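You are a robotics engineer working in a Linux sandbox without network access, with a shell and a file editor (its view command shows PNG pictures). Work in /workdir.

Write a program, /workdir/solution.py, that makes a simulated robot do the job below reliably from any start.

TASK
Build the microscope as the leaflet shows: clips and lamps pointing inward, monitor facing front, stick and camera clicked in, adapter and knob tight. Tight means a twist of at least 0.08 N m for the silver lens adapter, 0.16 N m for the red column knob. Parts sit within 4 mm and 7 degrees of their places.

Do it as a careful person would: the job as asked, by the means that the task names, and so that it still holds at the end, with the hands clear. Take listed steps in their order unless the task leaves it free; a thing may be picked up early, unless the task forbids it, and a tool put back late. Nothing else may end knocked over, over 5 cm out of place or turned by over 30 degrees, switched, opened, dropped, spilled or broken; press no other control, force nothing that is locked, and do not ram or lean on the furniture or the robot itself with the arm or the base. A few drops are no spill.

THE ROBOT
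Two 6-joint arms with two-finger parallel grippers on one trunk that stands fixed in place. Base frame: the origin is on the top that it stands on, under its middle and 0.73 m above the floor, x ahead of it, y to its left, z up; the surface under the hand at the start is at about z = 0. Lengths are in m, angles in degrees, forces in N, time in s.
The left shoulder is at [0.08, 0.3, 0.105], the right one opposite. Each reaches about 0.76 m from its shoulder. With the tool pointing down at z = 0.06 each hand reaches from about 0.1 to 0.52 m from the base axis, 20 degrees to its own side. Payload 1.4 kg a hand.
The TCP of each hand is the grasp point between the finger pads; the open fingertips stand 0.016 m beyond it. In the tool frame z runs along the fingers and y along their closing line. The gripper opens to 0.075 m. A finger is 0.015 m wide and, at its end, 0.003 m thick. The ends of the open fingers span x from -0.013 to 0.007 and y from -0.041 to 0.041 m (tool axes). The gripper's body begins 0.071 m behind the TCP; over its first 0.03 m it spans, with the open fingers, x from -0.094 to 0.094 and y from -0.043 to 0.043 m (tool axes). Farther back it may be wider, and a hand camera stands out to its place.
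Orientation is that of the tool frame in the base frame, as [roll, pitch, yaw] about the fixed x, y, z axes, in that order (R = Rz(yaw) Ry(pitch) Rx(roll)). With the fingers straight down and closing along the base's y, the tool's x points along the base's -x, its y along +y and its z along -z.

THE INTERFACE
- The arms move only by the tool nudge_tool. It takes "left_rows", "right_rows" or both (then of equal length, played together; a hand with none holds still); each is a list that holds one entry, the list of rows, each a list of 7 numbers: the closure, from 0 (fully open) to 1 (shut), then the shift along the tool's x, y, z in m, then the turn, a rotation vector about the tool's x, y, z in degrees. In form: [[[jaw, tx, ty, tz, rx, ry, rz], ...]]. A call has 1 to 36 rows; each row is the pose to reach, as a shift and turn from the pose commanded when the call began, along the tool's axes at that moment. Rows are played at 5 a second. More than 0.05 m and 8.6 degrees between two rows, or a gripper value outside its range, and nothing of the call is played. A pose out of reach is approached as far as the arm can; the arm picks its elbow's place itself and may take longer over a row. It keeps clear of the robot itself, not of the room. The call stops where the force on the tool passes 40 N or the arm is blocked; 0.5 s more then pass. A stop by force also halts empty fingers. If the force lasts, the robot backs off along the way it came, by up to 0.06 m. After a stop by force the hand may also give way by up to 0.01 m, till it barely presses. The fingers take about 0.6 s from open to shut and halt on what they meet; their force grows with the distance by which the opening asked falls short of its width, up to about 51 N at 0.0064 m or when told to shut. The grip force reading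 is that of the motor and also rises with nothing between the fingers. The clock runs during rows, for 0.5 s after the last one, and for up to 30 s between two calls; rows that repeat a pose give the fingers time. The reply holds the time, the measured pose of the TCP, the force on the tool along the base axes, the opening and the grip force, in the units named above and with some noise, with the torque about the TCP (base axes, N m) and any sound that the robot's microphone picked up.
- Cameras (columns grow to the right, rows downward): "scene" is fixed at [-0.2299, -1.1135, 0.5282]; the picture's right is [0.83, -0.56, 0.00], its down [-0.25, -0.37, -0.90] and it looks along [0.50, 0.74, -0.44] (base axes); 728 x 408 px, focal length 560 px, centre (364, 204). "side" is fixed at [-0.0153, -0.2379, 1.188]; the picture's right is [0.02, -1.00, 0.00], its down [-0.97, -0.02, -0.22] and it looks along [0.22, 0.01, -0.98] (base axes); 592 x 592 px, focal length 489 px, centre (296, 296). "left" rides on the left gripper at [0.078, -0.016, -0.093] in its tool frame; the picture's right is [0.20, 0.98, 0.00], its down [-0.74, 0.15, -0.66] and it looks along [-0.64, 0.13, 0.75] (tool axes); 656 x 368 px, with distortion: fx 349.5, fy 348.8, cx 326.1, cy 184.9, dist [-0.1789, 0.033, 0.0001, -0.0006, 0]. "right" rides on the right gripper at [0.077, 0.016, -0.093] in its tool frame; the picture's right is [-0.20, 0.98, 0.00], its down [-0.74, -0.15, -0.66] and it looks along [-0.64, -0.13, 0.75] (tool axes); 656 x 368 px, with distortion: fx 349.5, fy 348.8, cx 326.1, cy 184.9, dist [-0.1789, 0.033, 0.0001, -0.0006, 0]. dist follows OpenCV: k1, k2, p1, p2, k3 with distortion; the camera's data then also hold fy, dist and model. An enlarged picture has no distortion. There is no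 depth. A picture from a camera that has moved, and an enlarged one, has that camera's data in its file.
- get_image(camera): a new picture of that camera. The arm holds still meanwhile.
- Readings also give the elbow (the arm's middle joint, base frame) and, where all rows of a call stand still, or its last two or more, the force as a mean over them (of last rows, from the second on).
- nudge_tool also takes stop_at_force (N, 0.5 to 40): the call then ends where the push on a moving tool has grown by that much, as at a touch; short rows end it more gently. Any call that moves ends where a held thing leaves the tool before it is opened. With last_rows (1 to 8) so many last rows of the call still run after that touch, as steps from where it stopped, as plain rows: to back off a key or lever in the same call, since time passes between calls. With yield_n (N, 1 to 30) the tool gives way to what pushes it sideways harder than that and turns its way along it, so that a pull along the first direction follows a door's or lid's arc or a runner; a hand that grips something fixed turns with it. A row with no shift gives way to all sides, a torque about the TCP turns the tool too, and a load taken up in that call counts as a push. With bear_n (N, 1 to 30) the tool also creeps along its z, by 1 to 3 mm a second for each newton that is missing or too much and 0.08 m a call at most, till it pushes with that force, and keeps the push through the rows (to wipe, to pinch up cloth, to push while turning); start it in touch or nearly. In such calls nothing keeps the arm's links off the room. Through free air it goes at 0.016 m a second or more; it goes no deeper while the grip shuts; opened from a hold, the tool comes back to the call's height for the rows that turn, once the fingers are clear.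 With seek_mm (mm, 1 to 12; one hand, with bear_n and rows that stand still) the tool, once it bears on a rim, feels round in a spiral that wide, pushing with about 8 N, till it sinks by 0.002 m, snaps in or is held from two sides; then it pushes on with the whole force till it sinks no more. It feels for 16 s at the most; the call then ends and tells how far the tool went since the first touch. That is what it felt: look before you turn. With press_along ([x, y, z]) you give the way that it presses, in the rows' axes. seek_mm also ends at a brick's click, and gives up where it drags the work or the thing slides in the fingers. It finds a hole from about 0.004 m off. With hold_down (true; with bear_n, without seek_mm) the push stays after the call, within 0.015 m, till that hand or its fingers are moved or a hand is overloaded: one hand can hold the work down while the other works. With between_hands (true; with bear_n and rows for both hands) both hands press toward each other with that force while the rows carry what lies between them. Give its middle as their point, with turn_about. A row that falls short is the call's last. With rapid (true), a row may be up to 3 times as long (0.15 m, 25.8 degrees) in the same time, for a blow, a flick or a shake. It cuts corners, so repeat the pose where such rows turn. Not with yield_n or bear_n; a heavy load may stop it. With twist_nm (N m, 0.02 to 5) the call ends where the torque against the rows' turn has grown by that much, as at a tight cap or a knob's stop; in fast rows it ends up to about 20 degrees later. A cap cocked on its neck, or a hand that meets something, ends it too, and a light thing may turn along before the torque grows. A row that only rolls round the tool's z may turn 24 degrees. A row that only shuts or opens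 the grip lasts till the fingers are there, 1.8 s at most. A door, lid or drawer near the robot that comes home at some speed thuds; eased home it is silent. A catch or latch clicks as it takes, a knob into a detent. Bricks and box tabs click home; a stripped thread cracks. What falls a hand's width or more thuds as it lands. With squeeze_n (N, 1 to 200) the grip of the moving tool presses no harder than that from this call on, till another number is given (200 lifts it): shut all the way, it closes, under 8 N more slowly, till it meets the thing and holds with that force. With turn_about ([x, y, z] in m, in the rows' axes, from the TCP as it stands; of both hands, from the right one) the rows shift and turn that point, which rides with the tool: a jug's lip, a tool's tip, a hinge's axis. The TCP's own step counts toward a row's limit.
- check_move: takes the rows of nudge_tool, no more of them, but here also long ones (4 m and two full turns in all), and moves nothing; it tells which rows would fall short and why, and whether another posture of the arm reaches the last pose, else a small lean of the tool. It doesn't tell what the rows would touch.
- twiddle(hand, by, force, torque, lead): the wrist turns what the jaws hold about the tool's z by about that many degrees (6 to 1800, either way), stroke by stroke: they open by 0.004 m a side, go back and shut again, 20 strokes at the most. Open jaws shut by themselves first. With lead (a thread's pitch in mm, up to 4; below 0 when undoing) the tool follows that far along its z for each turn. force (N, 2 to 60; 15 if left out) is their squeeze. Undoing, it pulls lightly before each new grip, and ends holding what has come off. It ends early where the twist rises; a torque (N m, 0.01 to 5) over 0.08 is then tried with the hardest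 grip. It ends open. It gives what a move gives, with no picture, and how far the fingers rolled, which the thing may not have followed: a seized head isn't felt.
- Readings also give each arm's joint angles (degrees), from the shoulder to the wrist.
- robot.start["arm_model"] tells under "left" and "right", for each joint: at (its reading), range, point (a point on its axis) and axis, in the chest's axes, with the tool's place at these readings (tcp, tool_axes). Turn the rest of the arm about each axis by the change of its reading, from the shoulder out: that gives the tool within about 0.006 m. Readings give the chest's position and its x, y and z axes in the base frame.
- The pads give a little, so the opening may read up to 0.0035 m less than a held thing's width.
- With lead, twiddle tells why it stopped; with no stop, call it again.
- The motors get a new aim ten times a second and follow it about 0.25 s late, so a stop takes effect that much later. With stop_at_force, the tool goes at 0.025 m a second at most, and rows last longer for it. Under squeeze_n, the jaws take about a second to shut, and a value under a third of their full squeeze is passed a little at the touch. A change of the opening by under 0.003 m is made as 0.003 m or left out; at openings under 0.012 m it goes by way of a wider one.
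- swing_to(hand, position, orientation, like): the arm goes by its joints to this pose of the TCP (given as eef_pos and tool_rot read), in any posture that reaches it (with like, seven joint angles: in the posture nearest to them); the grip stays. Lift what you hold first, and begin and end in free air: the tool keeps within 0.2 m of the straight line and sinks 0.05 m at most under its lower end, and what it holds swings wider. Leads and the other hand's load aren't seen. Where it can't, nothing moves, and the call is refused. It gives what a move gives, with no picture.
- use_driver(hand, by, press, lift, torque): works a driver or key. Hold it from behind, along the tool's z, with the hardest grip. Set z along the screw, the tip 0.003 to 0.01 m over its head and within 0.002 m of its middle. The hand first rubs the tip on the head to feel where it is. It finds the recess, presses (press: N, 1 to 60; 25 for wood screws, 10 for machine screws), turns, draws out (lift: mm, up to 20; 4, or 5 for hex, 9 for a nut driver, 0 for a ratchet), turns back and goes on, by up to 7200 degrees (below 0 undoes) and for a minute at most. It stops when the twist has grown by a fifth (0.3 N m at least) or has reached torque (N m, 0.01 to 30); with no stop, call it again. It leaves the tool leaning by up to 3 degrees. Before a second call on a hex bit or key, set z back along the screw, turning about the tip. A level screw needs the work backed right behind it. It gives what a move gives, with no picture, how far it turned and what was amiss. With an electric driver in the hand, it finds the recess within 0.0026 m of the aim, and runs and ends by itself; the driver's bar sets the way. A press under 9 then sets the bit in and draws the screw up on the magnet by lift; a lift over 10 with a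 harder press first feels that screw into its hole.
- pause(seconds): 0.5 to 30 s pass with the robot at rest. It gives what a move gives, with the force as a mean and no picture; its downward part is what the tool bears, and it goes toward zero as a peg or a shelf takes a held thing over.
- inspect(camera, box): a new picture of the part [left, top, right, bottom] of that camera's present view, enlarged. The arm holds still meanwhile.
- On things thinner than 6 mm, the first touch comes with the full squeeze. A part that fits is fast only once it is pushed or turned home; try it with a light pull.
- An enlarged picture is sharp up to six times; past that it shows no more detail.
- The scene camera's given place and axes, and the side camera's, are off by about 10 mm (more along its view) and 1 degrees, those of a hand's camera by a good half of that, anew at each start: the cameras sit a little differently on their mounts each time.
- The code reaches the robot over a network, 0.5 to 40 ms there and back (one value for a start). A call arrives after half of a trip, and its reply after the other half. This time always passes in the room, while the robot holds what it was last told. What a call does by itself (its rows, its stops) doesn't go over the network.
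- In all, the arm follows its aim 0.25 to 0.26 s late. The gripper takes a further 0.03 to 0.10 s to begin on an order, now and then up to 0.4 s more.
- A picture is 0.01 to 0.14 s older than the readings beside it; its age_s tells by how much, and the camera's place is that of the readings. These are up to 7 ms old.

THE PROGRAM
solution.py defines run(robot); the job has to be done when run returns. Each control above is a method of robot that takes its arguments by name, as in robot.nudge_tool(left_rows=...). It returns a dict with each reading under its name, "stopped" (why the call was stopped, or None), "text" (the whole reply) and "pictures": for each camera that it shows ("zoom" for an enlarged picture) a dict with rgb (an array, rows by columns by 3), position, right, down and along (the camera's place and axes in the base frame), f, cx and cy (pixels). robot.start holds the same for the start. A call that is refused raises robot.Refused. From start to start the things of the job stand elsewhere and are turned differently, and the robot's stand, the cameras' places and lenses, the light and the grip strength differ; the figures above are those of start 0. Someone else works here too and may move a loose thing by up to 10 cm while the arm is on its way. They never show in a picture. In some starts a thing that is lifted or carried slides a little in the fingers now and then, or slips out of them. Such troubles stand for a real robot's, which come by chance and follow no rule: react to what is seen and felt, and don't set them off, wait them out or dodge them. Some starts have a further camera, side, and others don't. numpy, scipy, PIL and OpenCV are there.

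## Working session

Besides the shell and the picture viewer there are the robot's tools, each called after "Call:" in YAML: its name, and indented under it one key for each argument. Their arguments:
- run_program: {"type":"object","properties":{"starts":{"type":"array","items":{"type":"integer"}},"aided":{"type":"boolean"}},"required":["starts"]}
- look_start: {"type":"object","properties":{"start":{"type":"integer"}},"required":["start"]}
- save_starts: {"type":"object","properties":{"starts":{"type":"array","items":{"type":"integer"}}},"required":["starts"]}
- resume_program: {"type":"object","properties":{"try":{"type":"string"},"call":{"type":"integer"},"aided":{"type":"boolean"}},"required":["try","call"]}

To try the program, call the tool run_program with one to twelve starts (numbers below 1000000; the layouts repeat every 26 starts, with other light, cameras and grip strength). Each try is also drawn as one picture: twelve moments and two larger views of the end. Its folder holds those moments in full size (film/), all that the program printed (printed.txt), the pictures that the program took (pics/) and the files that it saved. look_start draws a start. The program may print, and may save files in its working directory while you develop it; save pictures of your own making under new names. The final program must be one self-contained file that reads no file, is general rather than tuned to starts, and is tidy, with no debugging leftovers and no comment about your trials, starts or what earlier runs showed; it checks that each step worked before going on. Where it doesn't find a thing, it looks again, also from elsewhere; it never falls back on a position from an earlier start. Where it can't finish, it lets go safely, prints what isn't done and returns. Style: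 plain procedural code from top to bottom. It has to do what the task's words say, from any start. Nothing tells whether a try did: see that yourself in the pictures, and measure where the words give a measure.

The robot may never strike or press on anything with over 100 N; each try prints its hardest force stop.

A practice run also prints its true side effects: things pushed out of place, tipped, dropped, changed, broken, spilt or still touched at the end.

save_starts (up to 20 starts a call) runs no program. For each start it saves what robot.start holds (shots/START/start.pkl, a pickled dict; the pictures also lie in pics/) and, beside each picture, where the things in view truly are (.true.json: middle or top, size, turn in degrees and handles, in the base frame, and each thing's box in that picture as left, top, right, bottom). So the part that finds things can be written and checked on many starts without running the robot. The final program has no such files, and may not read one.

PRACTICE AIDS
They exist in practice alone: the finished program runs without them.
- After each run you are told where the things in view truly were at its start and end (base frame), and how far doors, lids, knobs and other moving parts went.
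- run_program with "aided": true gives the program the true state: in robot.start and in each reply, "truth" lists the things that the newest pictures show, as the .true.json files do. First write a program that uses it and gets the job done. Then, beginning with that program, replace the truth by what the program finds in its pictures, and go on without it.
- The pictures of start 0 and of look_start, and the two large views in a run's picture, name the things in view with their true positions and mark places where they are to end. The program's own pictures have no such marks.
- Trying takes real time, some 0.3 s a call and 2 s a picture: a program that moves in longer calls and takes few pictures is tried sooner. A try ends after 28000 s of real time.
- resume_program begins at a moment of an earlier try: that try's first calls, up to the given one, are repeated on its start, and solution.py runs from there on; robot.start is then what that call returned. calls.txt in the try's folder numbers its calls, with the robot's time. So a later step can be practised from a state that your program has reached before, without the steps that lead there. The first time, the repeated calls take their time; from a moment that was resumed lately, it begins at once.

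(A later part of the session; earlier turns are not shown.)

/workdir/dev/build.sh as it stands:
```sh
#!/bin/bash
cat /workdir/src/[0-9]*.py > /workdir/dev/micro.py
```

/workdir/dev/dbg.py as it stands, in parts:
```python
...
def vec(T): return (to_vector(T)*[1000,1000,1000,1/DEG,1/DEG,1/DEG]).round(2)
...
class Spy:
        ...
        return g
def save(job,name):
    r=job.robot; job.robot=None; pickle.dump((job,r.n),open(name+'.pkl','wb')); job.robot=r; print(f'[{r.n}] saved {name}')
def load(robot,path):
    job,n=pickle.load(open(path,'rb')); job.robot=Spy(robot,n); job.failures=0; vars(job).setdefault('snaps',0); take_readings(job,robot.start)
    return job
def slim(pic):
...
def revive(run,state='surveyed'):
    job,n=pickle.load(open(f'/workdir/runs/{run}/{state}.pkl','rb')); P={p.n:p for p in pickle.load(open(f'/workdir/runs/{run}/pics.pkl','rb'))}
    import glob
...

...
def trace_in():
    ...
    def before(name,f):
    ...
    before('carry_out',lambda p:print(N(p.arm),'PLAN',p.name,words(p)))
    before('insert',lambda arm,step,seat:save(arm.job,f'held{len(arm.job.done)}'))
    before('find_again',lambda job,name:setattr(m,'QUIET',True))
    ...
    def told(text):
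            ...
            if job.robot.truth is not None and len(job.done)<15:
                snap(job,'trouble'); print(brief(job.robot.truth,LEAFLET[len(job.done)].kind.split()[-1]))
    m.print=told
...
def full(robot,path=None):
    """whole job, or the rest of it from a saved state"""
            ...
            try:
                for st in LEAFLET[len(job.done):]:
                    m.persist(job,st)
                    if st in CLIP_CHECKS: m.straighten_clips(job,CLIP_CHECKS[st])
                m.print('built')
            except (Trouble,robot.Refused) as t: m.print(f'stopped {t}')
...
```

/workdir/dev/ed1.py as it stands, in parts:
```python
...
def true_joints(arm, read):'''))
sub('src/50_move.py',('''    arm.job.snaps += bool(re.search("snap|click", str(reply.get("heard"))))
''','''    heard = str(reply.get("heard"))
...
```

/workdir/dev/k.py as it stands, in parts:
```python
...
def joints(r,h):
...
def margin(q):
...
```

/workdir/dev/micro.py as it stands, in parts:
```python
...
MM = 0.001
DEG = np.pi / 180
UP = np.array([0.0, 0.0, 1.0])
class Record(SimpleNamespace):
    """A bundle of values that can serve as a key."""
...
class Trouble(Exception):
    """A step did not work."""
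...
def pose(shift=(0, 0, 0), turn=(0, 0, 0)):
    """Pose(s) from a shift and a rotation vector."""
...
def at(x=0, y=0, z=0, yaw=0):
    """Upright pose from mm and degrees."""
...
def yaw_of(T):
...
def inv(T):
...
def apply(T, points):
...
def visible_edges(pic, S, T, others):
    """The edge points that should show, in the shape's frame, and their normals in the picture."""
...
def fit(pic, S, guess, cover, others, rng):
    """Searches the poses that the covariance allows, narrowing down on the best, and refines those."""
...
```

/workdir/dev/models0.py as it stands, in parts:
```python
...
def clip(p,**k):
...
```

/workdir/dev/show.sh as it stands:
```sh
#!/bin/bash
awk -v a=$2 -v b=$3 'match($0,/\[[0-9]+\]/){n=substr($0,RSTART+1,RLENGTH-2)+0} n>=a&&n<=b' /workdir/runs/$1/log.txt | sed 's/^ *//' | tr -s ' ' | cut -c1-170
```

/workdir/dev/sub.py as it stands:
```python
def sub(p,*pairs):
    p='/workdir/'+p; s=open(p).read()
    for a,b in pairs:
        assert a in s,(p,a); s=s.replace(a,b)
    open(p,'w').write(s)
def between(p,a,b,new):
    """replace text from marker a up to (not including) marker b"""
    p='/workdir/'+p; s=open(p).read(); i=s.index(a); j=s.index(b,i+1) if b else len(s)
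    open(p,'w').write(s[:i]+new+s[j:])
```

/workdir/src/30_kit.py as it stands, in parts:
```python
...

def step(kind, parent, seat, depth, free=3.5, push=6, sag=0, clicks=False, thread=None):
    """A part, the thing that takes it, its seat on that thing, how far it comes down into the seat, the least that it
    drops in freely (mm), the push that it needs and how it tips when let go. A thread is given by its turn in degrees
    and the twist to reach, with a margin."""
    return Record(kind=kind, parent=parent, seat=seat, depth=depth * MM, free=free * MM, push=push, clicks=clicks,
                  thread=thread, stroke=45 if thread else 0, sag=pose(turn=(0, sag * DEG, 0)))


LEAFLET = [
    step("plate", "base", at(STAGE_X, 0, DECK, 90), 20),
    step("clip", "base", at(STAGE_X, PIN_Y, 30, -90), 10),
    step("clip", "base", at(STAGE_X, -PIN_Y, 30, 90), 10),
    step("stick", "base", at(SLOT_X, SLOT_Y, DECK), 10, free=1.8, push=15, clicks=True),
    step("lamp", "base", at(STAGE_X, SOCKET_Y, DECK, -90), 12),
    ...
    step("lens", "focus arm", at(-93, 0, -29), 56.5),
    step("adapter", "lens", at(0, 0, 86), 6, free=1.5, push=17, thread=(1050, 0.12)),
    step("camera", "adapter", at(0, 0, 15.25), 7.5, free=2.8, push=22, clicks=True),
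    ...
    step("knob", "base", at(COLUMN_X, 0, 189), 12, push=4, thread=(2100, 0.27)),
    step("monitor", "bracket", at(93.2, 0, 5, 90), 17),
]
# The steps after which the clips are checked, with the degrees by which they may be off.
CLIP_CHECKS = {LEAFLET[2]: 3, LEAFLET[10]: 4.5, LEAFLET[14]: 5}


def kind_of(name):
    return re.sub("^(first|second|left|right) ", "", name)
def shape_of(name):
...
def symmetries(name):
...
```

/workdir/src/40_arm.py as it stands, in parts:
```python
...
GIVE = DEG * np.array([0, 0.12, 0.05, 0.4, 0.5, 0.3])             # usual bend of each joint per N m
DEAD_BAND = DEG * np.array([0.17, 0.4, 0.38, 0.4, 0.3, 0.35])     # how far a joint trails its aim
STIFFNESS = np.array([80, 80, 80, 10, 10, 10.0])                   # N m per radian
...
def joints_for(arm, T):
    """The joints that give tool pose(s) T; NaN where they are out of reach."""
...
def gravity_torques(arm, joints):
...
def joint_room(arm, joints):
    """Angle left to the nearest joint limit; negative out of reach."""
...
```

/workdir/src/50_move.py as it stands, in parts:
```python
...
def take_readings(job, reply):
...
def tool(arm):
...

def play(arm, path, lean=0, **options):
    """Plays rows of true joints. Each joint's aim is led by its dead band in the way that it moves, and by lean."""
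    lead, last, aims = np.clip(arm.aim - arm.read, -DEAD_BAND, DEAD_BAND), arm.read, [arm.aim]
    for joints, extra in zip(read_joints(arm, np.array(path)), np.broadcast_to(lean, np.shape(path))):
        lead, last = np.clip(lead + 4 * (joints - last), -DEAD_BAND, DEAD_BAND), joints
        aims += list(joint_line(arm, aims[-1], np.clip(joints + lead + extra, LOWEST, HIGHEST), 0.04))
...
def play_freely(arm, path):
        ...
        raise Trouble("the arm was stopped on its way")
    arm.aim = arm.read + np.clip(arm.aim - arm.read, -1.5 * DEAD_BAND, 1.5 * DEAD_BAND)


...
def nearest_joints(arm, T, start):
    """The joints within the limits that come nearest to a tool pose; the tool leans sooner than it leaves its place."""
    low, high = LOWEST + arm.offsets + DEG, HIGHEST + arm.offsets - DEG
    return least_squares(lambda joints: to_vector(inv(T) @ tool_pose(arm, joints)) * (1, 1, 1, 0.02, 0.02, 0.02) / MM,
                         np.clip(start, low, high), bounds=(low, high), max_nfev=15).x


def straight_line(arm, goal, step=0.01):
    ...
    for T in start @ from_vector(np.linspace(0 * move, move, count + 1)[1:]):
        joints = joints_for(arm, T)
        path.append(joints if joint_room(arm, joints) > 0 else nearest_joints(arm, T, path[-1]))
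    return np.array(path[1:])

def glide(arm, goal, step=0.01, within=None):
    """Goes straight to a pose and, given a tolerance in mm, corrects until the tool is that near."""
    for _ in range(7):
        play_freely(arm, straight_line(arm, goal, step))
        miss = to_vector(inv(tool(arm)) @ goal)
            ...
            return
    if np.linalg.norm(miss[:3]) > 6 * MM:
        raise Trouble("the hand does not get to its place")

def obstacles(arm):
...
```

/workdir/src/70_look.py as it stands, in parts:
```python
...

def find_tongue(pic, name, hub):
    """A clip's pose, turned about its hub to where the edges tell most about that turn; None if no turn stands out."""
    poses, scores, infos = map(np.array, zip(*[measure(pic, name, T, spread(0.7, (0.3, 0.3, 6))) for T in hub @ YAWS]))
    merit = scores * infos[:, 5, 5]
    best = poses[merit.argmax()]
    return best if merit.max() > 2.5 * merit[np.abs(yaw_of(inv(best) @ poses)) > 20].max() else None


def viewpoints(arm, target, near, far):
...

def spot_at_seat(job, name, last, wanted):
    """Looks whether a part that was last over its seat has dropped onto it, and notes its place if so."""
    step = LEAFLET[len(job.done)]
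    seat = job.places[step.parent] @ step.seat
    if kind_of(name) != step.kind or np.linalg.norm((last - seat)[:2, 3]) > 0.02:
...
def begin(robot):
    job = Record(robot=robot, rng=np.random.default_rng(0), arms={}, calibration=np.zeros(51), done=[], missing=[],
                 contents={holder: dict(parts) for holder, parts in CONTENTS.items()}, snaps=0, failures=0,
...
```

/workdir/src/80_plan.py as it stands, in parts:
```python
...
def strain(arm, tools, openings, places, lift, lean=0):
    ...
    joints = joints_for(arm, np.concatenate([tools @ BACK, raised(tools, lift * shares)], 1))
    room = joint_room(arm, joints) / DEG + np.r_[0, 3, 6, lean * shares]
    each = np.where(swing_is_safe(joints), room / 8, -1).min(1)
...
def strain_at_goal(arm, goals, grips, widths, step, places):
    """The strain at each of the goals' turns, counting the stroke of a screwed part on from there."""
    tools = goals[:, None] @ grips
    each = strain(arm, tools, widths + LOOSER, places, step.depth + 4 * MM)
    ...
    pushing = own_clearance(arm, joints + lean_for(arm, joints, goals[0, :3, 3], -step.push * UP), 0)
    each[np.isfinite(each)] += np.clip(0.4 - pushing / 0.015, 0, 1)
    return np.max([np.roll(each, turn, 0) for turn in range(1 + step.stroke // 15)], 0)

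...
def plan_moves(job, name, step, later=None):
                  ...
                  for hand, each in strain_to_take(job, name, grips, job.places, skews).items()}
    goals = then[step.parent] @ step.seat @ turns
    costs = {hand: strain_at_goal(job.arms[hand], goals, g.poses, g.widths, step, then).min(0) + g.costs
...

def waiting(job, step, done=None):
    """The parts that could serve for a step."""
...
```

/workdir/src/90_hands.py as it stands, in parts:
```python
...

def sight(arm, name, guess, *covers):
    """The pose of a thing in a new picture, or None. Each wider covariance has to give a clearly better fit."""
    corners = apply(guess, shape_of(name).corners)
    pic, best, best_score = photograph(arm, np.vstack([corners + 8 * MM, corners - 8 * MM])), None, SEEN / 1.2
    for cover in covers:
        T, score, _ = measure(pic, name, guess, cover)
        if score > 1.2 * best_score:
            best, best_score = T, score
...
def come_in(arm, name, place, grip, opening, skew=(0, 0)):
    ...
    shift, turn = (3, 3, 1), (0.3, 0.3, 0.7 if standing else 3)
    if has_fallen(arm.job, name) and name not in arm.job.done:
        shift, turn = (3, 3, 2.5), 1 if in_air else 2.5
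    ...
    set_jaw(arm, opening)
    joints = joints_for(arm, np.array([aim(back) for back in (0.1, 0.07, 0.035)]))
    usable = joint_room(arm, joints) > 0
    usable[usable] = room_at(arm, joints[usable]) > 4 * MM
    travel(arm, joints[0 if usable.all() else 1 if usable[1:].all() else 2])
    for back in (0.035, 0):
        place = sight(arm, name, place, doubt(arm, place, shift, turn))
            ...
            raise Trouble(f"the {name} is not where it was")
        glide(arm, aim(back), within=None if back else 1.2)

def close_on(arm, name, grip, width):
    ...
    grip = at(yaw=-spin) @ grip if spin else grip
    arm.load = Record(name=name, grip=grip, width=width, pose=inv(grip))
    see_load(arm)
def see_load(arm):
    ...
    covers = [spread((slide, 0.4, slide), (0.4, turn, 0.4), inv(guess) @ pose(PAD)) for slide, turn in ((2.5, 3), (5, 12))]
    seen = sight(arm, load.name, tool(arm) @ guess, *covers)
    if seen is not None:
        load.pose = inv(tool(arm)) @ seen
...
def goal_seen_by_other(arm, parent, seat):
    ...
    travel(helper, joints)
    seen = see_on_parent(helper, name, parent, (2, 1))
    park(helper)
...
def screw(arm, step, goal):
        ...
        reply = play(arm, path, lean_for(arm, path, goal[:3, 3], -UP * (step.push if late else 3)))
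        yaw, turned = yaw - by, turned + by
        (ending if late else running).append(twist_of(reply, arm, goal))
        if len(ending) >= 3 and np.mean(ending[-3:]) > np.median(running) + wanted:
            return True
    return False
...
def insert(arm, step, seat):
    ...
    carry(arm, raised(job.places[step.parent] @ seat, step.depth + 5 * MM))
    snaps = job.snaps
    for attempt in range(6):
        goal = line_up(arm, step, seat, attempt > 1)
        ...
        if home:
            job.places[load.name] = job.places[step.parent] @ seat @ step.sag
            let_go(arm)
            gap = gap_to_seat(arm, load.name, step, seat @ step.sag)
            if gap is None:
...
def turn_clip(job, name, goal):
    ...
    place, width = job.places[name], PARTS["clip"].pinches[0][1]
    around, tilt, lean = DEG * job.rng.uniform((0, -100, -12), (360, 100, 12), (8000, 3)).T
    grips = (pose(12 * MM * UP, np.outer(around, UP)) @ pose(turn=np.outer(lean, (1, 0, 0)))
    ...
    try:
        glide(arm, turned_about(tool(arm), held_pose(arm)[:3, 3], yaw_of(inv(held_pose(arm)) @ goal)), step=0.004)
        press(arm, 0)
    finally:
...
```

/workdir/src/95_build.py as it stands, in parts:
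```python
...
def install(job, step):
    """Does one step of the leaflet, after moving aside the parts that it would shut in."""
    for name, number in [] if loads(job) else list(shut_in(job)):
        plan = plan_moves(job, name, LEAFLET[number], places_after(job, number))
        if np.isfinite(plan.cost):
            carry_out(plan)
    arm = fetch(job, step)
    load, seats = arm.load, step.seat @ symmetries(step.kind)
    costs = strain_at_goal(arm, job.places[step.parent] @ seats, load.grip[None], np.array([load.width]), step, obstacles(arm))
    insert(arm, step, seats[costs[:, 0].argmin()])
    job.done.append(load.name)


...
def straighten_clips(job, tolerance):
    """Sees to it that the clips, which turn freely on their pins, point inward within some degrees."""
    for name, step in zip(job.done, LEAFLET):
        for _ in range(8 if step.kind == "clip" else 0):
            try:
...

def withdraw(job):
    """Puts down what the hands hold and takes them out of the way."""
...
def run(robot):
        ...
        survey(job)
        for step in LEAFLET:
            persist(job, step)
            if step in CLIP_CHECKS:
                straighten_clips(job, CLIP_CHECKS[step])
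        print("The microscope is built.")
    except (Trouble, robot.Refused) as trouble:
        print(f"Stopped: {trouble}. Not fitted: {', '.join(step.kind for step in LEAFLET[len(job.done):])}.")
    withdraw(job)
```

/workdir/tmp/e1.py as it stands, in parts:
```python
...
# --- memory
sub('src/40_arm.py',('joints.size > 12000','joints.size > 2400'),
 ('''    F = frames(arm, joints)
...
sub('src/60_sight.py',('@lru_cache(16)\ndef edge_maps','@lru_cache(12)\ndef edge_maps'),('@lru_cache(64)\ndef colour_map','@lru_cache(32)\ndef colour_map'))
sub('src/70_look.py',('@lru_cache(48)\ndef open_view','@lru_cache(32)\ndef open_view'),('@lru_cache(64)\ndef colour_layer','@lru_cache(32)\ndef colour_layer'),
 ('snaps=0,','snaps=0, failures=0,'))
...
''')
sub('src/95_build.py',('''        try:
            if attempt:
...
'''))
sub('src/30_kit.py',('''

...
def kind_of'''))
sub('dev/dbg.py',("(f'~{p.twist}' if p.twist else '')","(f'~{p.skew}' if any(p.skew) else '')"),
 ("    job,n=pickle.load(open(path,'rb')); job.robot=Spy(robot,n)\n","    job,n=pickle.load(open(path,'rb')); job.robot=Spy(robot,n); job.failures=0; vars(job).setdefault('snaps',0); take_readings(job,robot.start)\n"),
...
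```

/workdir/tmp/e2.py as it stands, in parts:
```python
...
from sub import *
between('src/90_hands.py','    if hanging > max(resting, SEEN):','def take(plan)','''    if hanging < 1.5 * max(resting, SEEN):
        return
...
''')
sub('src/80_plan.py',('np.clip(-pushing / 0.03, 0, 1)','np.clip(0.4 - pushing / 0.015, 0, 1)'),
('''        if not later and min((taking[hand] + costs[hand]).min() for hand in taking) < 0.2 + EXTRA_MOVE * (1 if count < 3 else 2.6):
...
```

View /workdir/tmp/a.jpg

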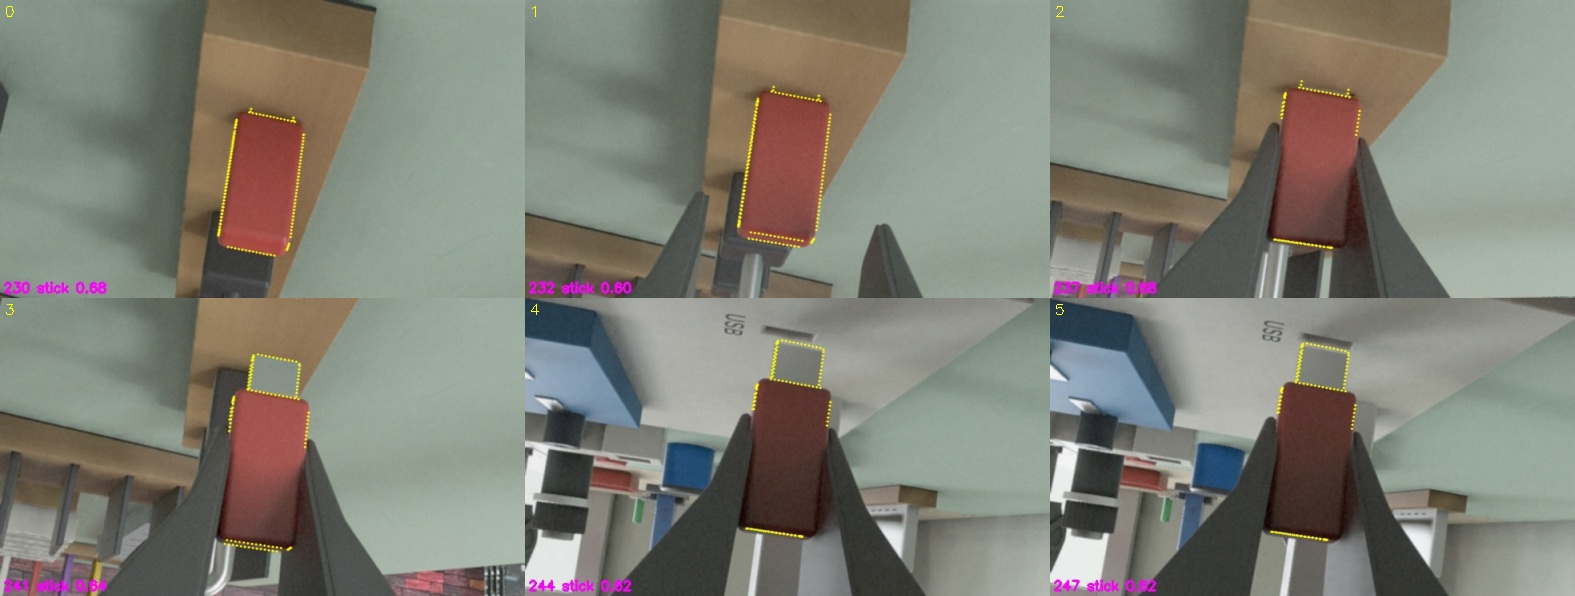

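```bash
cd /workdir/dev; cat > wide.py <<'E'
import re,glob,sys
for f in sorted(glob.glob('/workdir/runs/0*/log.txt')):
    if f.split('/')[-2][:3]<sys.argv[1]: continue
    L=open(f).read().split('\n')
    for a,b,c,d in zip(L,L[1:],L[2:],L[3:]):
        m1,m2=(re.match(r'\s*\[(\d+)\] ([lr]) ([a-z ]+) (\d\.\d\d) d=(\[.*?\])',x) for x in (a,b))
        if m1 and m2 and m1[1]==m2[1] and m1[3]==m2[3] and ' load ' in c and float(m2[4])>1.2*max(float(m1[4]),0.225):
            print(f.split('/')[-2],m1[1],m1[3],m1[4],m2[4],m2[5],'CLOSE' if 'close_on' in d else '')
E
python3 wide.py 028 | tr -s ' ' | cut -c1-150
```

```text
028_start1 223 stick 0.33 0.43 [ 0.9 0.2 1. 0. -6.3 -0. ] 
028_start1 750 stick 0.33 0.47 [-3.4 0.2 0.6 0.1 5.9 -0. ] 
028_start1 843 long sleeve 0.41 0.57 [ 0. 0.2 -11. 0.1 -1.9 -0. ] 
028_start20 453 adapter 0.28 0.35 [-0.4 -0.7 -0.2 -1.2 -0.1 0. ] 
028_start20 943 monitor 0.44 0.66 [ 0. -3.8 9.2 -1.2 0. 0.4] CLOSE
028_start5 205 stick 0.33 0.59 [-4. -0.2 -0.4 -0. 3.2 0. ] CLOSE
031_start1 302 first lamp 0.47 0.68 [-0.7 0.4 -3.4 -0.2 3.6 -0. ] 
032_start27 165 second clip 0.30 0.39 [ 1.8 -3. 1.1 -1.2 -0.7 0. ] CLOSE
032_start27 237 stick 0.53 0.68 [ 0.3 0.4 -0.6 8.4 -0. -0. ] CLOSE
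032_start36 292 first clip 0.36 0.50 [-4.6 1.9 1. 0.2 0.6 -0. ] CLOSE
032_start36 763 short sleeve 0.68 0.82 [ 0.2 0.1 2.5 0.1 -2.4 -0. ] CLOSE
032_start6 655 camera 0.17 0.33 [ 0.4 -1. -14. -12. 0.1 -0. ] 
032_start6 657 camera 0.26 0.75 [ 0.6 3.4 -7.6 11.1 -0.6 -0. ] 
032_start7 204 second clip 0.09 0.34 [ 4.4 8.4 1.9 1.9 -1.1 0. ] CLOSE
032_start7 265 stick 0.42 0.54 [ 0.6 0.1 -0.9 0. 1.4 -0. ] CLOSE
032_start7 729 second clip 0.09 0.29 [ 0.9 -2.5 1.5 -11.4 -3. 1.1] CLOSE
034_start13 214 stick 0.40 0.61 [-0.6 -0.2 1.5 -0.1 -1.1 0. ] 
034_start13 216 stick 0.43 0.57 [ 0.8 0. -2.4 0. 1.8 -0. ] 
034_start13 300 long sleeve 0.54 0.65 [ 1.8 0.1 -7.2 -0.1 -2. 0. ] 
034_start13 368 monitor 0.48 0.63 [-0.1 0.5 6.6 0.6 0.1 -0.5] 
034_start13 898 monitor 0.13 0.64 [ 0.7 0.9 -14.4 -0.2 -0.1 0.1] 
034_start14 892 monitor 0.36 0.56 [ 0.3 -3.9 6.1 0.5 -0. -0.2] CLOSE
034_start14 949 monitor 0.33 0.44 [ 0.4 -1.5 5.8 -4.5 0.3 0.4] 
034_start16 304 second lamp 0.33 0.59 [ 2. -0. 1.4 0. 2. -0. ] CLOSE
034_start16 955 monitor 0.34 0.42 [ 0.4 1. 0.2 -0.7 -0.1 -0.3] 
034_start47 367 long sleeve 0.37 0.50 [-7.2 0.3 -0.7 0.1 6.2 -0. ] CLOSE
```

```bash
cd /workdir/dev; python3 - <<'E'
from sub import *
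# --- moving
sub('src/50_move.py',
('''def play(arm, path, lean=0, **options):
    """Plays rows of true joints. Each joint's aim is led by its dead band in the way that it moves, and by lean."""
    lead, last, aims = np.clip(arm.aim - arm.read, -DEAD_BAND, DEAD_BAND), arm.read, [arm.aim]
''','''def dead_band(arm, joints):
    """How far each joint trails its aim. The shoulder sticks more when it bears much."""
    return DEAD_BAND + 0.1 * DEG * np.maximum(0, np.abs(gravity_torques(arm, joints)) - 8)


def play(arm, path, lean=0, **options):
    """Plays rows of true joints. Each joint's aim is led by its dead band in the way that it moves, and by lean."""
    band = dead_band(arm, path[-1])
    lead, last, aims = np.clip(arm.aim - arm.read, -band, band), arm.read, [arm.aim]
'''),
('lead, last = np.clip(lead + 4 * (joints - last), -DEAD_BAND, DEAD_BAND), joints','lead, last = np.clip(lead + 4 * (joints - last), -band, band), joints'),
('''    arm.aim = arm.read + np.clip(arm.aim - arm.read, -1.5 * DEAD_BAND, 1.5 * DEAD_BAND)
''','''    band = 1.5 * dead_band(arm, arm.joints)
    arm.aim = arm.read + np.clip(arm.aim - arm.read, -band, band)
'''),
('''    """The joints within the limits that come nearest to a tool pose; the tool leans sooner than it leaves its place."""
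    low, high''','''    """The joints within the limits that come nearest to a tool pose; the tool leans sooner than it leaves its place."""
    exact = joints_for(arm, T)
    if joint_room(arm, exact) > 0:
        return exact
    low, high'''),
('''        joints = joints_for(arm, T)
        path.append(joints if joint_room(arm, joints) > 0 else nearest_joints(arm, T, path[-1]))
''','''        path.append(nearest_joints(arm, T, path[-1]))
'''),
('    for _ in range(7):\n        play_freely(arm, straight_line','    for _ in range(9):\n        play_freely(arm, straight_line'),
('''    if np.linalg.norm(miss[:3]) > 6 * MM:
        raise Trouble("the hand does not get to its place")''','''    if np.linalg.norm(miss[:3]) > (5 + within) * MM:
        raise Trouble("the hand does not get to its place")'''),
)
sub('src/40_arm.py',("# how far a joint trails its aim","# how far a lightly loaded joint trails its aim"))
# --- kit
sub('src/30_kit.py',
('''def step(kind, parent, seat, depth, free=3.5, push=6, sag=0, clicks=False, thread=None):
    """A part, the thing that takes it, its seat on that thing, how far it comes down into the seat, the least that it
    drops in freely (mm), the push that it needs and how it tips when let go. A thread is given by its turn in degrees
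    and the twist to reach, with a margin."""
    return Record(kind=kind, parent=parent, seat=seat, depth=depth * MM, free=free * MM, push=push, clicks=clicks,
                  thread=thread, stroke=45 if thread else 0, sag=pose(turn=(0, sag * DEG, 0)))
''','''def step(kind, parent, seat, depth, free=3.5, push=6, sag=0, leans=(0,), clicks=False, thread=None):
    """A part, the thing that takes it, its seat on that thing, how far it comes down into the seat, the least that it
    drops in freely (mm), the push that it needs, how it tips when let go and how it may lean going in (degrees).
    A thread is given by its turn in degrees and the twist to reach, with a margin."""
    seats = np.vstack([seat @ symmetries(kind) @ pose(turn=(0, lean * DEG, 0)) for lean in leans])
    return Record(kind=kind, parent=parent, seat=seat, seats=seats, depth=depth * MM, free=free * MM, push=push,
                  clicks=clicks, thread=thread, stroke=45 if thread else 0, sag=pose(turn=(0, sag * DEG, 0)))
'''),
('6, free=1.5, push=17','6, push=17'),
('at(93.2, 0, 5, 90), 17),','at(93.2, 0, 5, 90), 17, leans=(0, 3, -3, 5, -5)),'),
('CLIP_CHECKS = {LEAFLET[2]: 3, LEAFLET[10]: 4.5, LEAFLET[14]: 5}','CLIP_CHECKS = {LEAFLET[2]: 3, LEAFLET[-1]: 5.5}'),
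)
s=open('/workdir/src/30_kit.py').read(); i=s.index('def kind_of'); tail=s[i:].rstrip()+'\n\n\n'; s=s[:i].rstrip()+'\n\n\n'
j=s.index('def step('); s=s[:j]+tail+s[j:]; open('/workdir/src/30_kit.py','w').write(s)
# --- looking
sub('src/70_look.py',
('''    best = poses[merit.argmax()]
    return best if merit.max() > 2.5 * merit[np.abs(yaw_of(inv(best) @ poses)) > 20].max() else None
''','''    best = poses[merit.argmax()]
    stands_out = merit.max() > 2.5 * merit[np.abs(yaw_of(inv(best) @ poses)) > 20].max()
    return best if stands_out and shows_tongue(pic, name, hub) and shows_tongue(pic, name, best) else None
'''),
('''def find_tongue(pic, name, hub):
    """A clip's pose, turned about its hub to where the edges tell most about that turn; None if no turn stands out."""
''','''def shows_tongue(pic, name, T):
    points, _ = visible_edges(pic, shape_of(name), inv(pic.pose) @ T, occluders(pic, name, T))
    return (points[:, 0] > 8 * MM).sum() > 16


def find_tongue(pic, name, hub):
    """A clip's pose, turned about its hub to where the edges tell most about that turn; None if the picture does not tell."""
'''),
('    step = LEAFLET[len(job.done)]\n    seat = job','    step = steps_left(job)[0]\n    seat = job'),
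('done=[], missing','done={}, missing'),
('''def spot_at_seat(job''','''def steps_left(job):
    return [step for step in LEAFLET if step not in job.done]


def spot_at_seat(job'''),
)
# --- planning
sub('src/80_plan.py',
('room = joint_room(arm, joints) / DEG + np.r_[0, 3, 6, lean * shares]','room = joint_room(arm, joints) / DEG + np.r_[0, 4, 9, lean * shares]'),
('''    """The strain at each of the goals' turns, counting the stroke of a screwed part on from there."""
''','''    """The strain at each of a step's goals, with that of leaning, of reaching far and of a screwed part's stroke."""
'''),
('''    each[np.isfinite(each)] += np.clip(0.4 - pushing / 0.015, 0, 1)
''','''    each[np.isfinite(each)] += np.clip(0.4 - pushing / 0.015, 0, 1) + 0.2 * np.maximum(0, gravity_torques(arm, joints)[:, 1] - 11)
    each += 2 * np.linalg.norm(step.seats[:, :2, 2], axis=1, keepdims=True)
'''),
('goals = then[step.parent] @ step.seat @ turns','goals = then[step.parent] @ step.seats'),
)
between('src/80_plan.py','def waiting(',None,'''def waiting(job, step, used=()):
    """The parts that could serve for a step."""
    return [name for name in job.places if kind_of(name) == step.kind and name not in (*job.done.values(), *used)]


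def places_after(job, steps):
    """Where things will be once these steps are done."""
    places, used = dict(job.places), []
    for step in steps:
        used.append(waiting(job, step, used)[0])
        places[used[-1]] = places[step.parent] @ step.seat
    return places


def shut_in(job):
    """The parts that the next step would make much harder to take, each with its step and the places of things then."""
    steps = steps_left(job)
    for count, step in enumerate(steps):
        if step.kind != steps[0].kind and len(waiting(job, step)) == 1:
            name, = waiting(job, step)
            grips, then = {hand: grips_for(step.kind, hand) for hand in job.arms}, places_after(job, steps[:count])

            def least(places):
                return min(costs.min() for costs in strain_to_take(job, name, grips, places).values())

            if least(then) > 0.3 and min(least(then), least(places_after(job, steps[:1]))) > least(job.places) + 0.25:
                yield name, step, then


''')
# --- hands
sub('src/90_hands.py',
('''def sight(arm, name, guess, *covers):
    """The pose of a thing in a new picture, or None. Each wider covariance has to give a clearly better fit."""
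    corners = apply(guess, shape_of(name).corners)
''','''def sight(arm, name, guesses, *covers):
    """The pose of a thing in a new picture, or None. Each wider covariance has to give a clearly better fit."""
    guesses = np.reshape(guesses, (-1, 4, 4))
    corners = apply(guesses, shape_of(name).corners).reshape(-1, 3)
'''),
('        T, score, _ = measure(pic, name, guess, cover)\n        if score > 1.2','        T, score, _ = max((measure(pic, name, guess, cover) for guess in guesses), key=lambda f: f[1])\n        if score > 1.2'),
('and name not in arm.job.done:','and name not in arm.job.done.values():'),
('''    joints = joints_for(arm, np.array([aim(back) for back in (0.1, 0.07, 0.035)]))
    usable = joint_room(arm, joints) > 0
    usable[usable] = room_at(arm, joints[usable]) > 4 * MM
    travel(arm, joints[0 if usable.all() else 1 if usable[1:].all() else 2])
''','''    joints = joints_for(arm, np.array([aim(back) for back in (0.1, 0.07, 0.035, 0)]))
    usable = joint_room(arm, joints[:3]) > 0
    usable[usable] = room_at(arm, joints[:3][usable]) > 4 * MM
    travel(arm, joints[0] if usable.all() else joints[1] if usable[1:].all() else nearest_joints(arm, aim(0.035), joints[3]))
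'''),
('glide(arm, aim(back), within=None if back else 1.2)','glide(arm, aim(back), within=5 if back else 1.2)'),
('arm.load = Record(name=name, grip=grip, width=width, pose=inv(grip))','arm.load = Record(name=name, grip=grip, first_grip=grip, width=width, pose=inv(grip))'),
('''    seen = sight(arm, load.name, tool(arm) @ guess, *covers)
''','''    seen = sight(arm, load.name, tool(arm) @ ([guess] if load.grip is load.first_grip else [guess, inv(load.first_grip)]), *covers)
'''),
('seen = see_on_parent(helper, name, parent, (2, 1))','seen = see_on_parent(helper, name, parent, (2, 1), (4, 5))'),
('''        yaw, turned = yaw - by, turned + by
''','''        yaw, turned = yaw - by, turned + by
        if turned < 200 and np.linalg.norm((goal - held_pose(arm))[:2, 3]) > 7.5 * MM:
            break
'''),
('''    snaps = job.snaps
    for attempt in range(6):''','''    snaps, rest = job.snaps, pose(seat[:3, 3], yaw_of(seat) * DEG * UP) @ step.sag
    for attempt in range(6):'''),
('job.places[load.name] = job.places[step.parent] @ seat @ step.sag','job.places[load.name] = job.places[step.parent] @ rest'),
('gap_to_seat(arm, load.name, step, seat @ step.sag)','gap_to_seat(arm, load.name, step, rest)'),
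('(360, 100, 12), (8000, 3))','(360, 100, 12), (16000, 3))'),
('''        glide(arm, turned_about(tool(arm), held_pose(arm)[:3, 3], yaw_of(inv(held_pose(arm)) @ goal)), step=0.004)
''','''        turn = yaw_of(inv(place) @ goal) + np.clip(yaw_of(inv(held_pose(arm)) @ place), -10, 10)
        glide(arm, turned_about(tool(arm), held_pose(arm)[:3, 3], turn), step=0.004)
'''),
)
sub('src/95_build.py',
('''    for name, number in [] if loads(job) else list(shut_in(job)):
        plan = plan_moves(job, name, LEAFLET[number], places_after(job, number))
''','''    for name, later_step, places in [] if loads(job) else list(shut_in(job)):
        plan = plan_moves(job, name, later_step, places | {other: job.places[other] for other in moved})
'''),
('''    load, seats = arm.load, step.seat @ symmetries(step.kind)
    costs = strain_at_goal(arm, job.places[step.parent] @ seats, load.grip[None], np.array([load.width]), step, obstacles(arm))
    insert(arm, step, seats[costs[:, 0].argmin()])
    job.done.append(load.name)
''','''    load, goals = arm.load, job.places[step.parent] @ step.seats
    costs = strain_at_goal(arm, goals, load.grip[None], np.array([load.width]), step, obstacles(arm))
    insert(arm, step, step.seats[costs[:, 0].argmin()])
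    job.done[step] = load.name
'''),
('    for name, step in zip(job.done, LEAFLET):\n','    for step, name in job.done.items():\n'),
('''        for step in LEAFLET:
            persist(job, step)
            if step in CLIP_CHECKS:
                straighten_clips(job, CLIP_CHECKS[step])
        print''','''        build(job)
        print'''),
("', '.join(step.kind for step in LEAFLET[len(job.done):])","', '.join(step.kind for step in steps_left(job))"),
('''def withdraw(job):''','''def build(job):
    """Works through the leaflet. A part that was heard to pop out of its catch is fitted again."""
    for _ in range(len(LEAFLET) + 3):
        step = steps_left(job)[0]
        persist(job, step)
        clicked = [done for done in job.done if done.clicks]
        if job.snaps < len(clicked):
            job.missing.append(job.done.pop(clicked[-1]))
        if step in CLIP_CHECKS:
            straighten_clips(job, CLIP_CHECKS[step])
        if not steps_left(job):
            return
    raise Trouble("a part does not stay in its catch")


def withdraw(job):'''),
)
# shut_in gives counts again, so that the later places follow the parts moved meanwhile
sub('src/95_build.py',('''    for name, later_step, places in [] if loads(job) else list(shut_in(job)):
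        plan = plan_moves(job, name, later_step, places | {other: job.places[other] for other in moved})
''','''    for name, steps in [] if loads(job) else list(shut_in(job)):
        plan = plan_moves(job, name, steps[-1], places_after(job, steps[:-1]))
'''))
sub('src/80_plan.py',('each with its step and the places of things then."""','each with the steps up to its own."""'),
('yield name, step, then','yield name, steps[:count + 1]'))
sub('dev/dbg.py',
('''    job,n=pickle.load(open(path,'rb')); job.robot=Spy(robot,n); job.failures=0; vars(job).setdefault('snaps',0); take_readings(job,robot.start)
''','''    job,n=unpack(path); job.robot=Spy(robot,n); job.failures=0; take_readings(job,robot.start)
'''),
('''def save(job,name):
    r=job.robot; job.robot=None; pickle.dump((job,r.n),open(name+'.pkl','wb')); job.robot=r;''','''def unpack(path):
    job,n=pickle.load(open(path,'rb')); vars(job).setdefault('snaps',0)
    job.done={LEAFLET[i]:v for i,v in (enumerate(job.done) if isinstance(job.done,list) else job.done.items())}
    for a in job.arms.values():
        if a.load: vars(a.load).setdefault('first_grip',a.load.grip)
    return job,n
def save(job,name):
    r,d=job.robot,job.done; job.robot=None; job.done={LEAFLET.index(k):v for k,v in d.items()}; pickle.dump((job,r.n),open(name+'.pkl','wb')); job.robot,job.done=r,d;'''),
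("job,n=pickle.load(open(f'/workdir/runs/{run}/{state}.pkl','rb'));","job,n=unpack(f'/workdir/runs/{run}/{state}.pkl');"),
("LEAFLET[len(job.done)].kind.split()[-1]","steps_left(job)[0].kind.split()[-1]"),
('''                for st in LEAFLET[len(job.done):]:
                    m.persist(job,st)
                    if st in CLIP_CHECKS: m.straighten_clips(job,CLIP_CHECKS[st])
''','''                m.build(job)
'''),
("before('insert',lambda arm,step,seat:save(arm.job,f'held{len(arm.job.done)}'))","before('insert',lambda arm,step,seat:(save(arm.job,f'held{len(arm.job.done)}'),print(N(arm),'seat',vec(seat).round(1))))"),
)
E
sh build.sh; python3 names.py; awk 'length>130{print FILENAME": "FNR": "length}' ../src/*.py; cat p1.py; tail -5 ../src/30_kit.py
```

```text
2160 lines; long: [1667]
../src/90_hands.py: 86: 131
from lay import *
BASES=pickle.load(open('/workdir/dev/bases.pkl','rb'))
def scene(s):
    job=begin(Spy(Fake(s))); del job.places['anything']; L=layout(s); job.places['base']=job.places['surroundings']=BASES[s]
    lamps=sorted((L['first lamp'],L['second lamp']),key=lambda T:T[1,3]); L['first lamp'],L['second lamp']=lamps
    job.places.update(L); job.places['holder']=lamps[0]@at(z=-18); job.places['stand']=L['monitor']@at(z=-5)
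    for a in job.arms.values(): a.joints=PARKED[a.hand]
    return job
if __name__=='__main__':
  for s in map(int,sys.argv[1:]):
    job=scene(s); t=time.time(); line=f'{s:2d} '
    for st in LEAFLET:
        for name,k in shut_in(job):
            p=plan_moves(job,name,LEAFLET[k],places_after(job,k)); line+=f'[{name[:3]} {words(p)}]'
            if np.isfinite(p.cost): job.places[name]=p.move.place
        goal=job.places[st.parent]@st.seat
        p=min((plan_moves(job,n,st) for n in waiting(job,st)),key=lambda p:p.cost); name=p.name
        line+=st.kind[:3]+(' '+words(p) if p.cost>0.25 else '')
        if p.move and not p.move.taker and np.isfinite(p.cost): job.places[name]=p.move.place; line+=' '+words(plan_moves(job,name,st))
        line+='|'; job.places[name]=goal; job.done.append(name)
    print(line,round(time.time()-t),__import__('resource').getrusage(0).ru_maxrss//1024,flush=True)
]
# The steps after which the clips are checked, with the degrees by which they may be off.
CLIP_CHECKS = {LEAFLET[2]: 3, LEAFLET[-1]: 5.5}
```

```bash
cd /workdir/dev; python3 - <<'E'
from sub import *
sub('src/90_hands.py',('''    seen = sight(arm, load.name, tool(arm) @ ([guess] if load.grip is load.first_grip else [guess, inv(load.first_grip)]), *covers)
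''','''    guesses = [guess] if load.grip is load.first_grip else [guess, inv(load.first_grip)]
    seen = sight(arm, load.name, tool(arm) @ guesses, *covers)
'''))
sub('dev/p1.py',('''for name,k in shut_in(job):
            p=plan_moves(job,name,LEAFLET[k],places_after(job,k))''','''for name,k in shut_in(job):
            p=plan_moves(job,name,k[-1],places_after(job,k[:-1]))'''),('job.done.append(name)','job.done[st]=name'),("if p.cost>0.25 else","if p.cost>0.25 or st.kind=='monitor' else"))
E
sh build.sh; (python3 p1.py 0 1 5 10 11 12 2 3 > ../tmp/pa.txt 2>&1 &  python3 p1.py 15 22 23 24 25 18 20 21 > ../tmp/pb.txt 2>&1; wait); cat ../tmp/pa.txt ../tmp/pb.txt | cut -c1-330
```

```text
 0 pla|cli|cli|sti|lam|lam|lon|foc|len|ada|cam|sho|bra 0.93 r+0>l+90|kno|mon 0.93 r+66_ 0.46 r+36| 42 173
 1 pla|cli|cli|sti|lam|lam|lon|foc|len|ada|cam|sho|bra 0.35 r+42|kno|mon 0.06 r+48| 13 173
 5 pla|cli|cli|sti|lam|lam|lon|foc|len|ada|cam|sho|bra 0.92 r-6>l+90|kno|mon 1.54 r+30_ 1.09 r+0>l+96| 69 173
10 pla|cli|cli 0.59 r-36|sti|lam|lam 0.69 l+0_ 0.24 l+18|lon|foc|len|ada|cam|sho|bra|kno|mon 0.54 r+30_ 0.08 l+66| 47 173
11 pla|cli|cli|sti|lam|lam|lon|foc|len|ada|cam|sho|bra 1.08 r+0>l+90|kno|mon 1.88 r-60~(7, 0)_ 1.06 r+36| 71 173
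12 pla|cli|cli|sti|lam|lam|lon|foc|len|ada|cam|sho|bra 0.92 r+0>l+90|kno|mon 0.50 r+36| 20 196
 2 pla|cli|cli|sti|lam|lam|lon|foc|len|ada|[mon 0.83 r+48_]cam|sho|bra 0.96 r+0>l+90|kno|mon 0.37 r+36| 50 210
 3 pla|cli|cli|sti|lam|lam|lon|foc|len|ada|cam|sho|bra 0.93 r+0>l+90|kno|mon 0.56 r+48| 22 210
15 pla|cli|cli|sti|lam|lam|lon|foc|len|ada|cam|sho|bra 0.92 r+0>l+90|kno|mon 0.46 r+36| 24 174
22 pla|cli|cli|sti|lam|lam|lon 0.52 r+0_ 0.07 r+60|foc|len|ada|cam|sho|bra 0.94 r+24>l+90|kno|mon 1.03 r+66_ 0.56 r+36| 46 193
23 pla|cli|cli|sti|lam|lam|lon|foc 0.50 r+0_ 0.05 r+42|len|ada|cam|sho|bra 0.92 r+0>l+90|kno|mon 1.34 r+72~(7, 0)_ 0.51 r+36| 50 204
24 pla|cli|cli|sti|lam|lam|lon|foc|len|ada|cam|sho|bra 1.03 r+12>l+90|kno|mon 0.41 r+48| 23 204
25 pla|cli|cli 0.47 r+36_ 0.00 r+0|sti|lam|lam|lon|foc|len|ada|cam|sho|bra 0.97 r+6>l+90|kno|mon 0.40 r+48| 38 204
18 pla|cli|cli|sti|lam|lam 0.52 l+0_ 0.07 r+48|lon|foc 0.39 r+24|len|ada|cam|sho|bra|kno|mon 0.65 r+0>l+72| 17 204
20 pla|cli|cli|sti|lam|lam 0.50 l+6_ 0.05 r+42|lon|foc|len|ada|cam|sho|bra|kno|mon 0.54 r+48_ 0.08 l+66| 26 204
21 pla|cli|cli|sti|lam|lam 0.50 l+0_ 0.05 r+42|lon|foc|len 0.47 r+0_ 0.02 r+18|ada|cam|sho|bra 0.33 r+36|kno|mon 0.63 r-6>l+72| 20 204
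```

```bash
cd /workdir; ls runs/032_start9 | head -20; sh dev/show.sh 032_start9 112 128 | cut -c1-150 | tail -32; cat > solution.py <<'E'
import sys; sys.path.insert(0,'/workdir/dev')
from dbg import *
def run(robot): full(robot,'/workdir/runs/032_start9/trouble124.pkl')
E
```

```text
before0.pkl
calls.txt
film
film.png
fits
held0.pkl
log.pkl
log.txt
pics
pics.pkl
printed.txt
solution.py
surveyed.pkl
trouble124.pkl
trouble167.pkl
trouble208.pkl
trouble248.pkl
trouble287.pkl
trouble327.pkl
trouble367.pkl
[113] r plate 0.66 d=[-0.5 -0.8 0.6 -0. -0. 0.4] err=[-0.1 -0.5 0.8] tilt=[ 0.2 -0.2] yaw=0.3
[115] r plate 0.64 d=[ 0.8 0.8 -0.5 0. -0. 0.1] err=[-0.2 0.6 0.3] tilt=[ 0.2 -0.2] yaw=0.3
[121] r plate 0.65 d=[ 1.4 0. 0.4 -0. -0.5 -0.2] err=[0.3 1. 0.3] tilt=[ 0.1 -0.3] yaw=0.1
[121] r plate 0.65 d=[ 1.4 0. 0.4 -0. -0.5 -0.2] err=[0.3 1. 0.3] tilt=[ 0.1 -0.3] yaw=0.1
[121] load True [-1.3 0. -0.4 0. -0.5 0.2]
[121] close_on r tool [ 137.37 -109.65 17.7 ] q [ 63. 3. 38. -40. -1. 10.] F [-1.0, -1.4, 0.0] M [-0.04, 0.05, -0.03] open 55.1 t 279.1
[123] r plate 0.61 d=[ 0. 0.2 -0.2 0.1 0. -0.3] err=[-0.4 -0.3 0.6] tilt=[0.5 0.4] yaw=0.1
[123] r plate 0.61 d=[ 0. 0.2 -0.2 0.1 0. -0.3] err=[-0.4 -0.3 0.6] tilt=[0.5 0.4] yaw=0.1
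[123] load True [-1.3 0.2 -0.2 -0.1 -0.4 0.3]
[123] saved held0
[124] stopped in row 35 (right hand): the held thing left the tool stopped in row 35 (right hand): the held thing left the tool; the commanded pose is
[124] >> Fitting the plate: the arm was stopped on its way.
File "/workdir/dev/dbg.py", line 113, in g
def g(*a,**k): f(*a,**k); return f0(*a,**k)
~~^^^^^^^^
File "/workdir/dev/micro.py", line 1786, in insert
carry(arm, raised(job.places[step.parent] @ seat, step.depth + 5 * MM))
~~~~~^^^^^^^^^^^^^^^^^^^^^^^^^^^^^^^^^^^^^^^^^^^^^^^^^^^^^^^^^^^^^^^^^^
File "/workdir/dev/micro.py", line 1581, in carry
travel(arm, joints_for(arm, place @ inv(arm.load.pose)))
~~~~~~^^^^^^^^^^^^^^^^^^^^^^^^^^^^^^^^^^^^^^^^^^^^^^^^^^
File "/workdir/dev/micro.py", line 665, in travel
play_freely(arm, np.vstack([joint_line(arm, a, b) for a, b in zip(corners, corners[1:])] + [goal]))
~~~~~~~~~~~^^^^^^^^^^^^^^^^^^^^^^^^^^^^^^^^^^^^^^^^^^^^^^^^^^^^^^^^^^^^^^^^^^^^^^^^^^^^^^^^^^^^^^^^
File "/workdir/dev/micro.py", line 561, in play_freely
raise Trouble("the arm was stopped on its way")

[124] - l tool [152.6 612.22 323.91] q [ 70. -22. 8. -48. -0. -0.] F [0.8, 1.0, -0.1] M [0.0, 0.02, 0.02] open 0.0 t 289.7
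[124] plate r tool [ 236.08 -315.74 77.81] q [-17. -15. 40. -24. -0. 72.] F [0.1, -1.0, 11.6] M [-0.16, -0.42, -0.17] open 13.3 t 289.7
[124] saved trouble124
plate [ 249. -320. 45.] yaw 90.0 tilt 52
```

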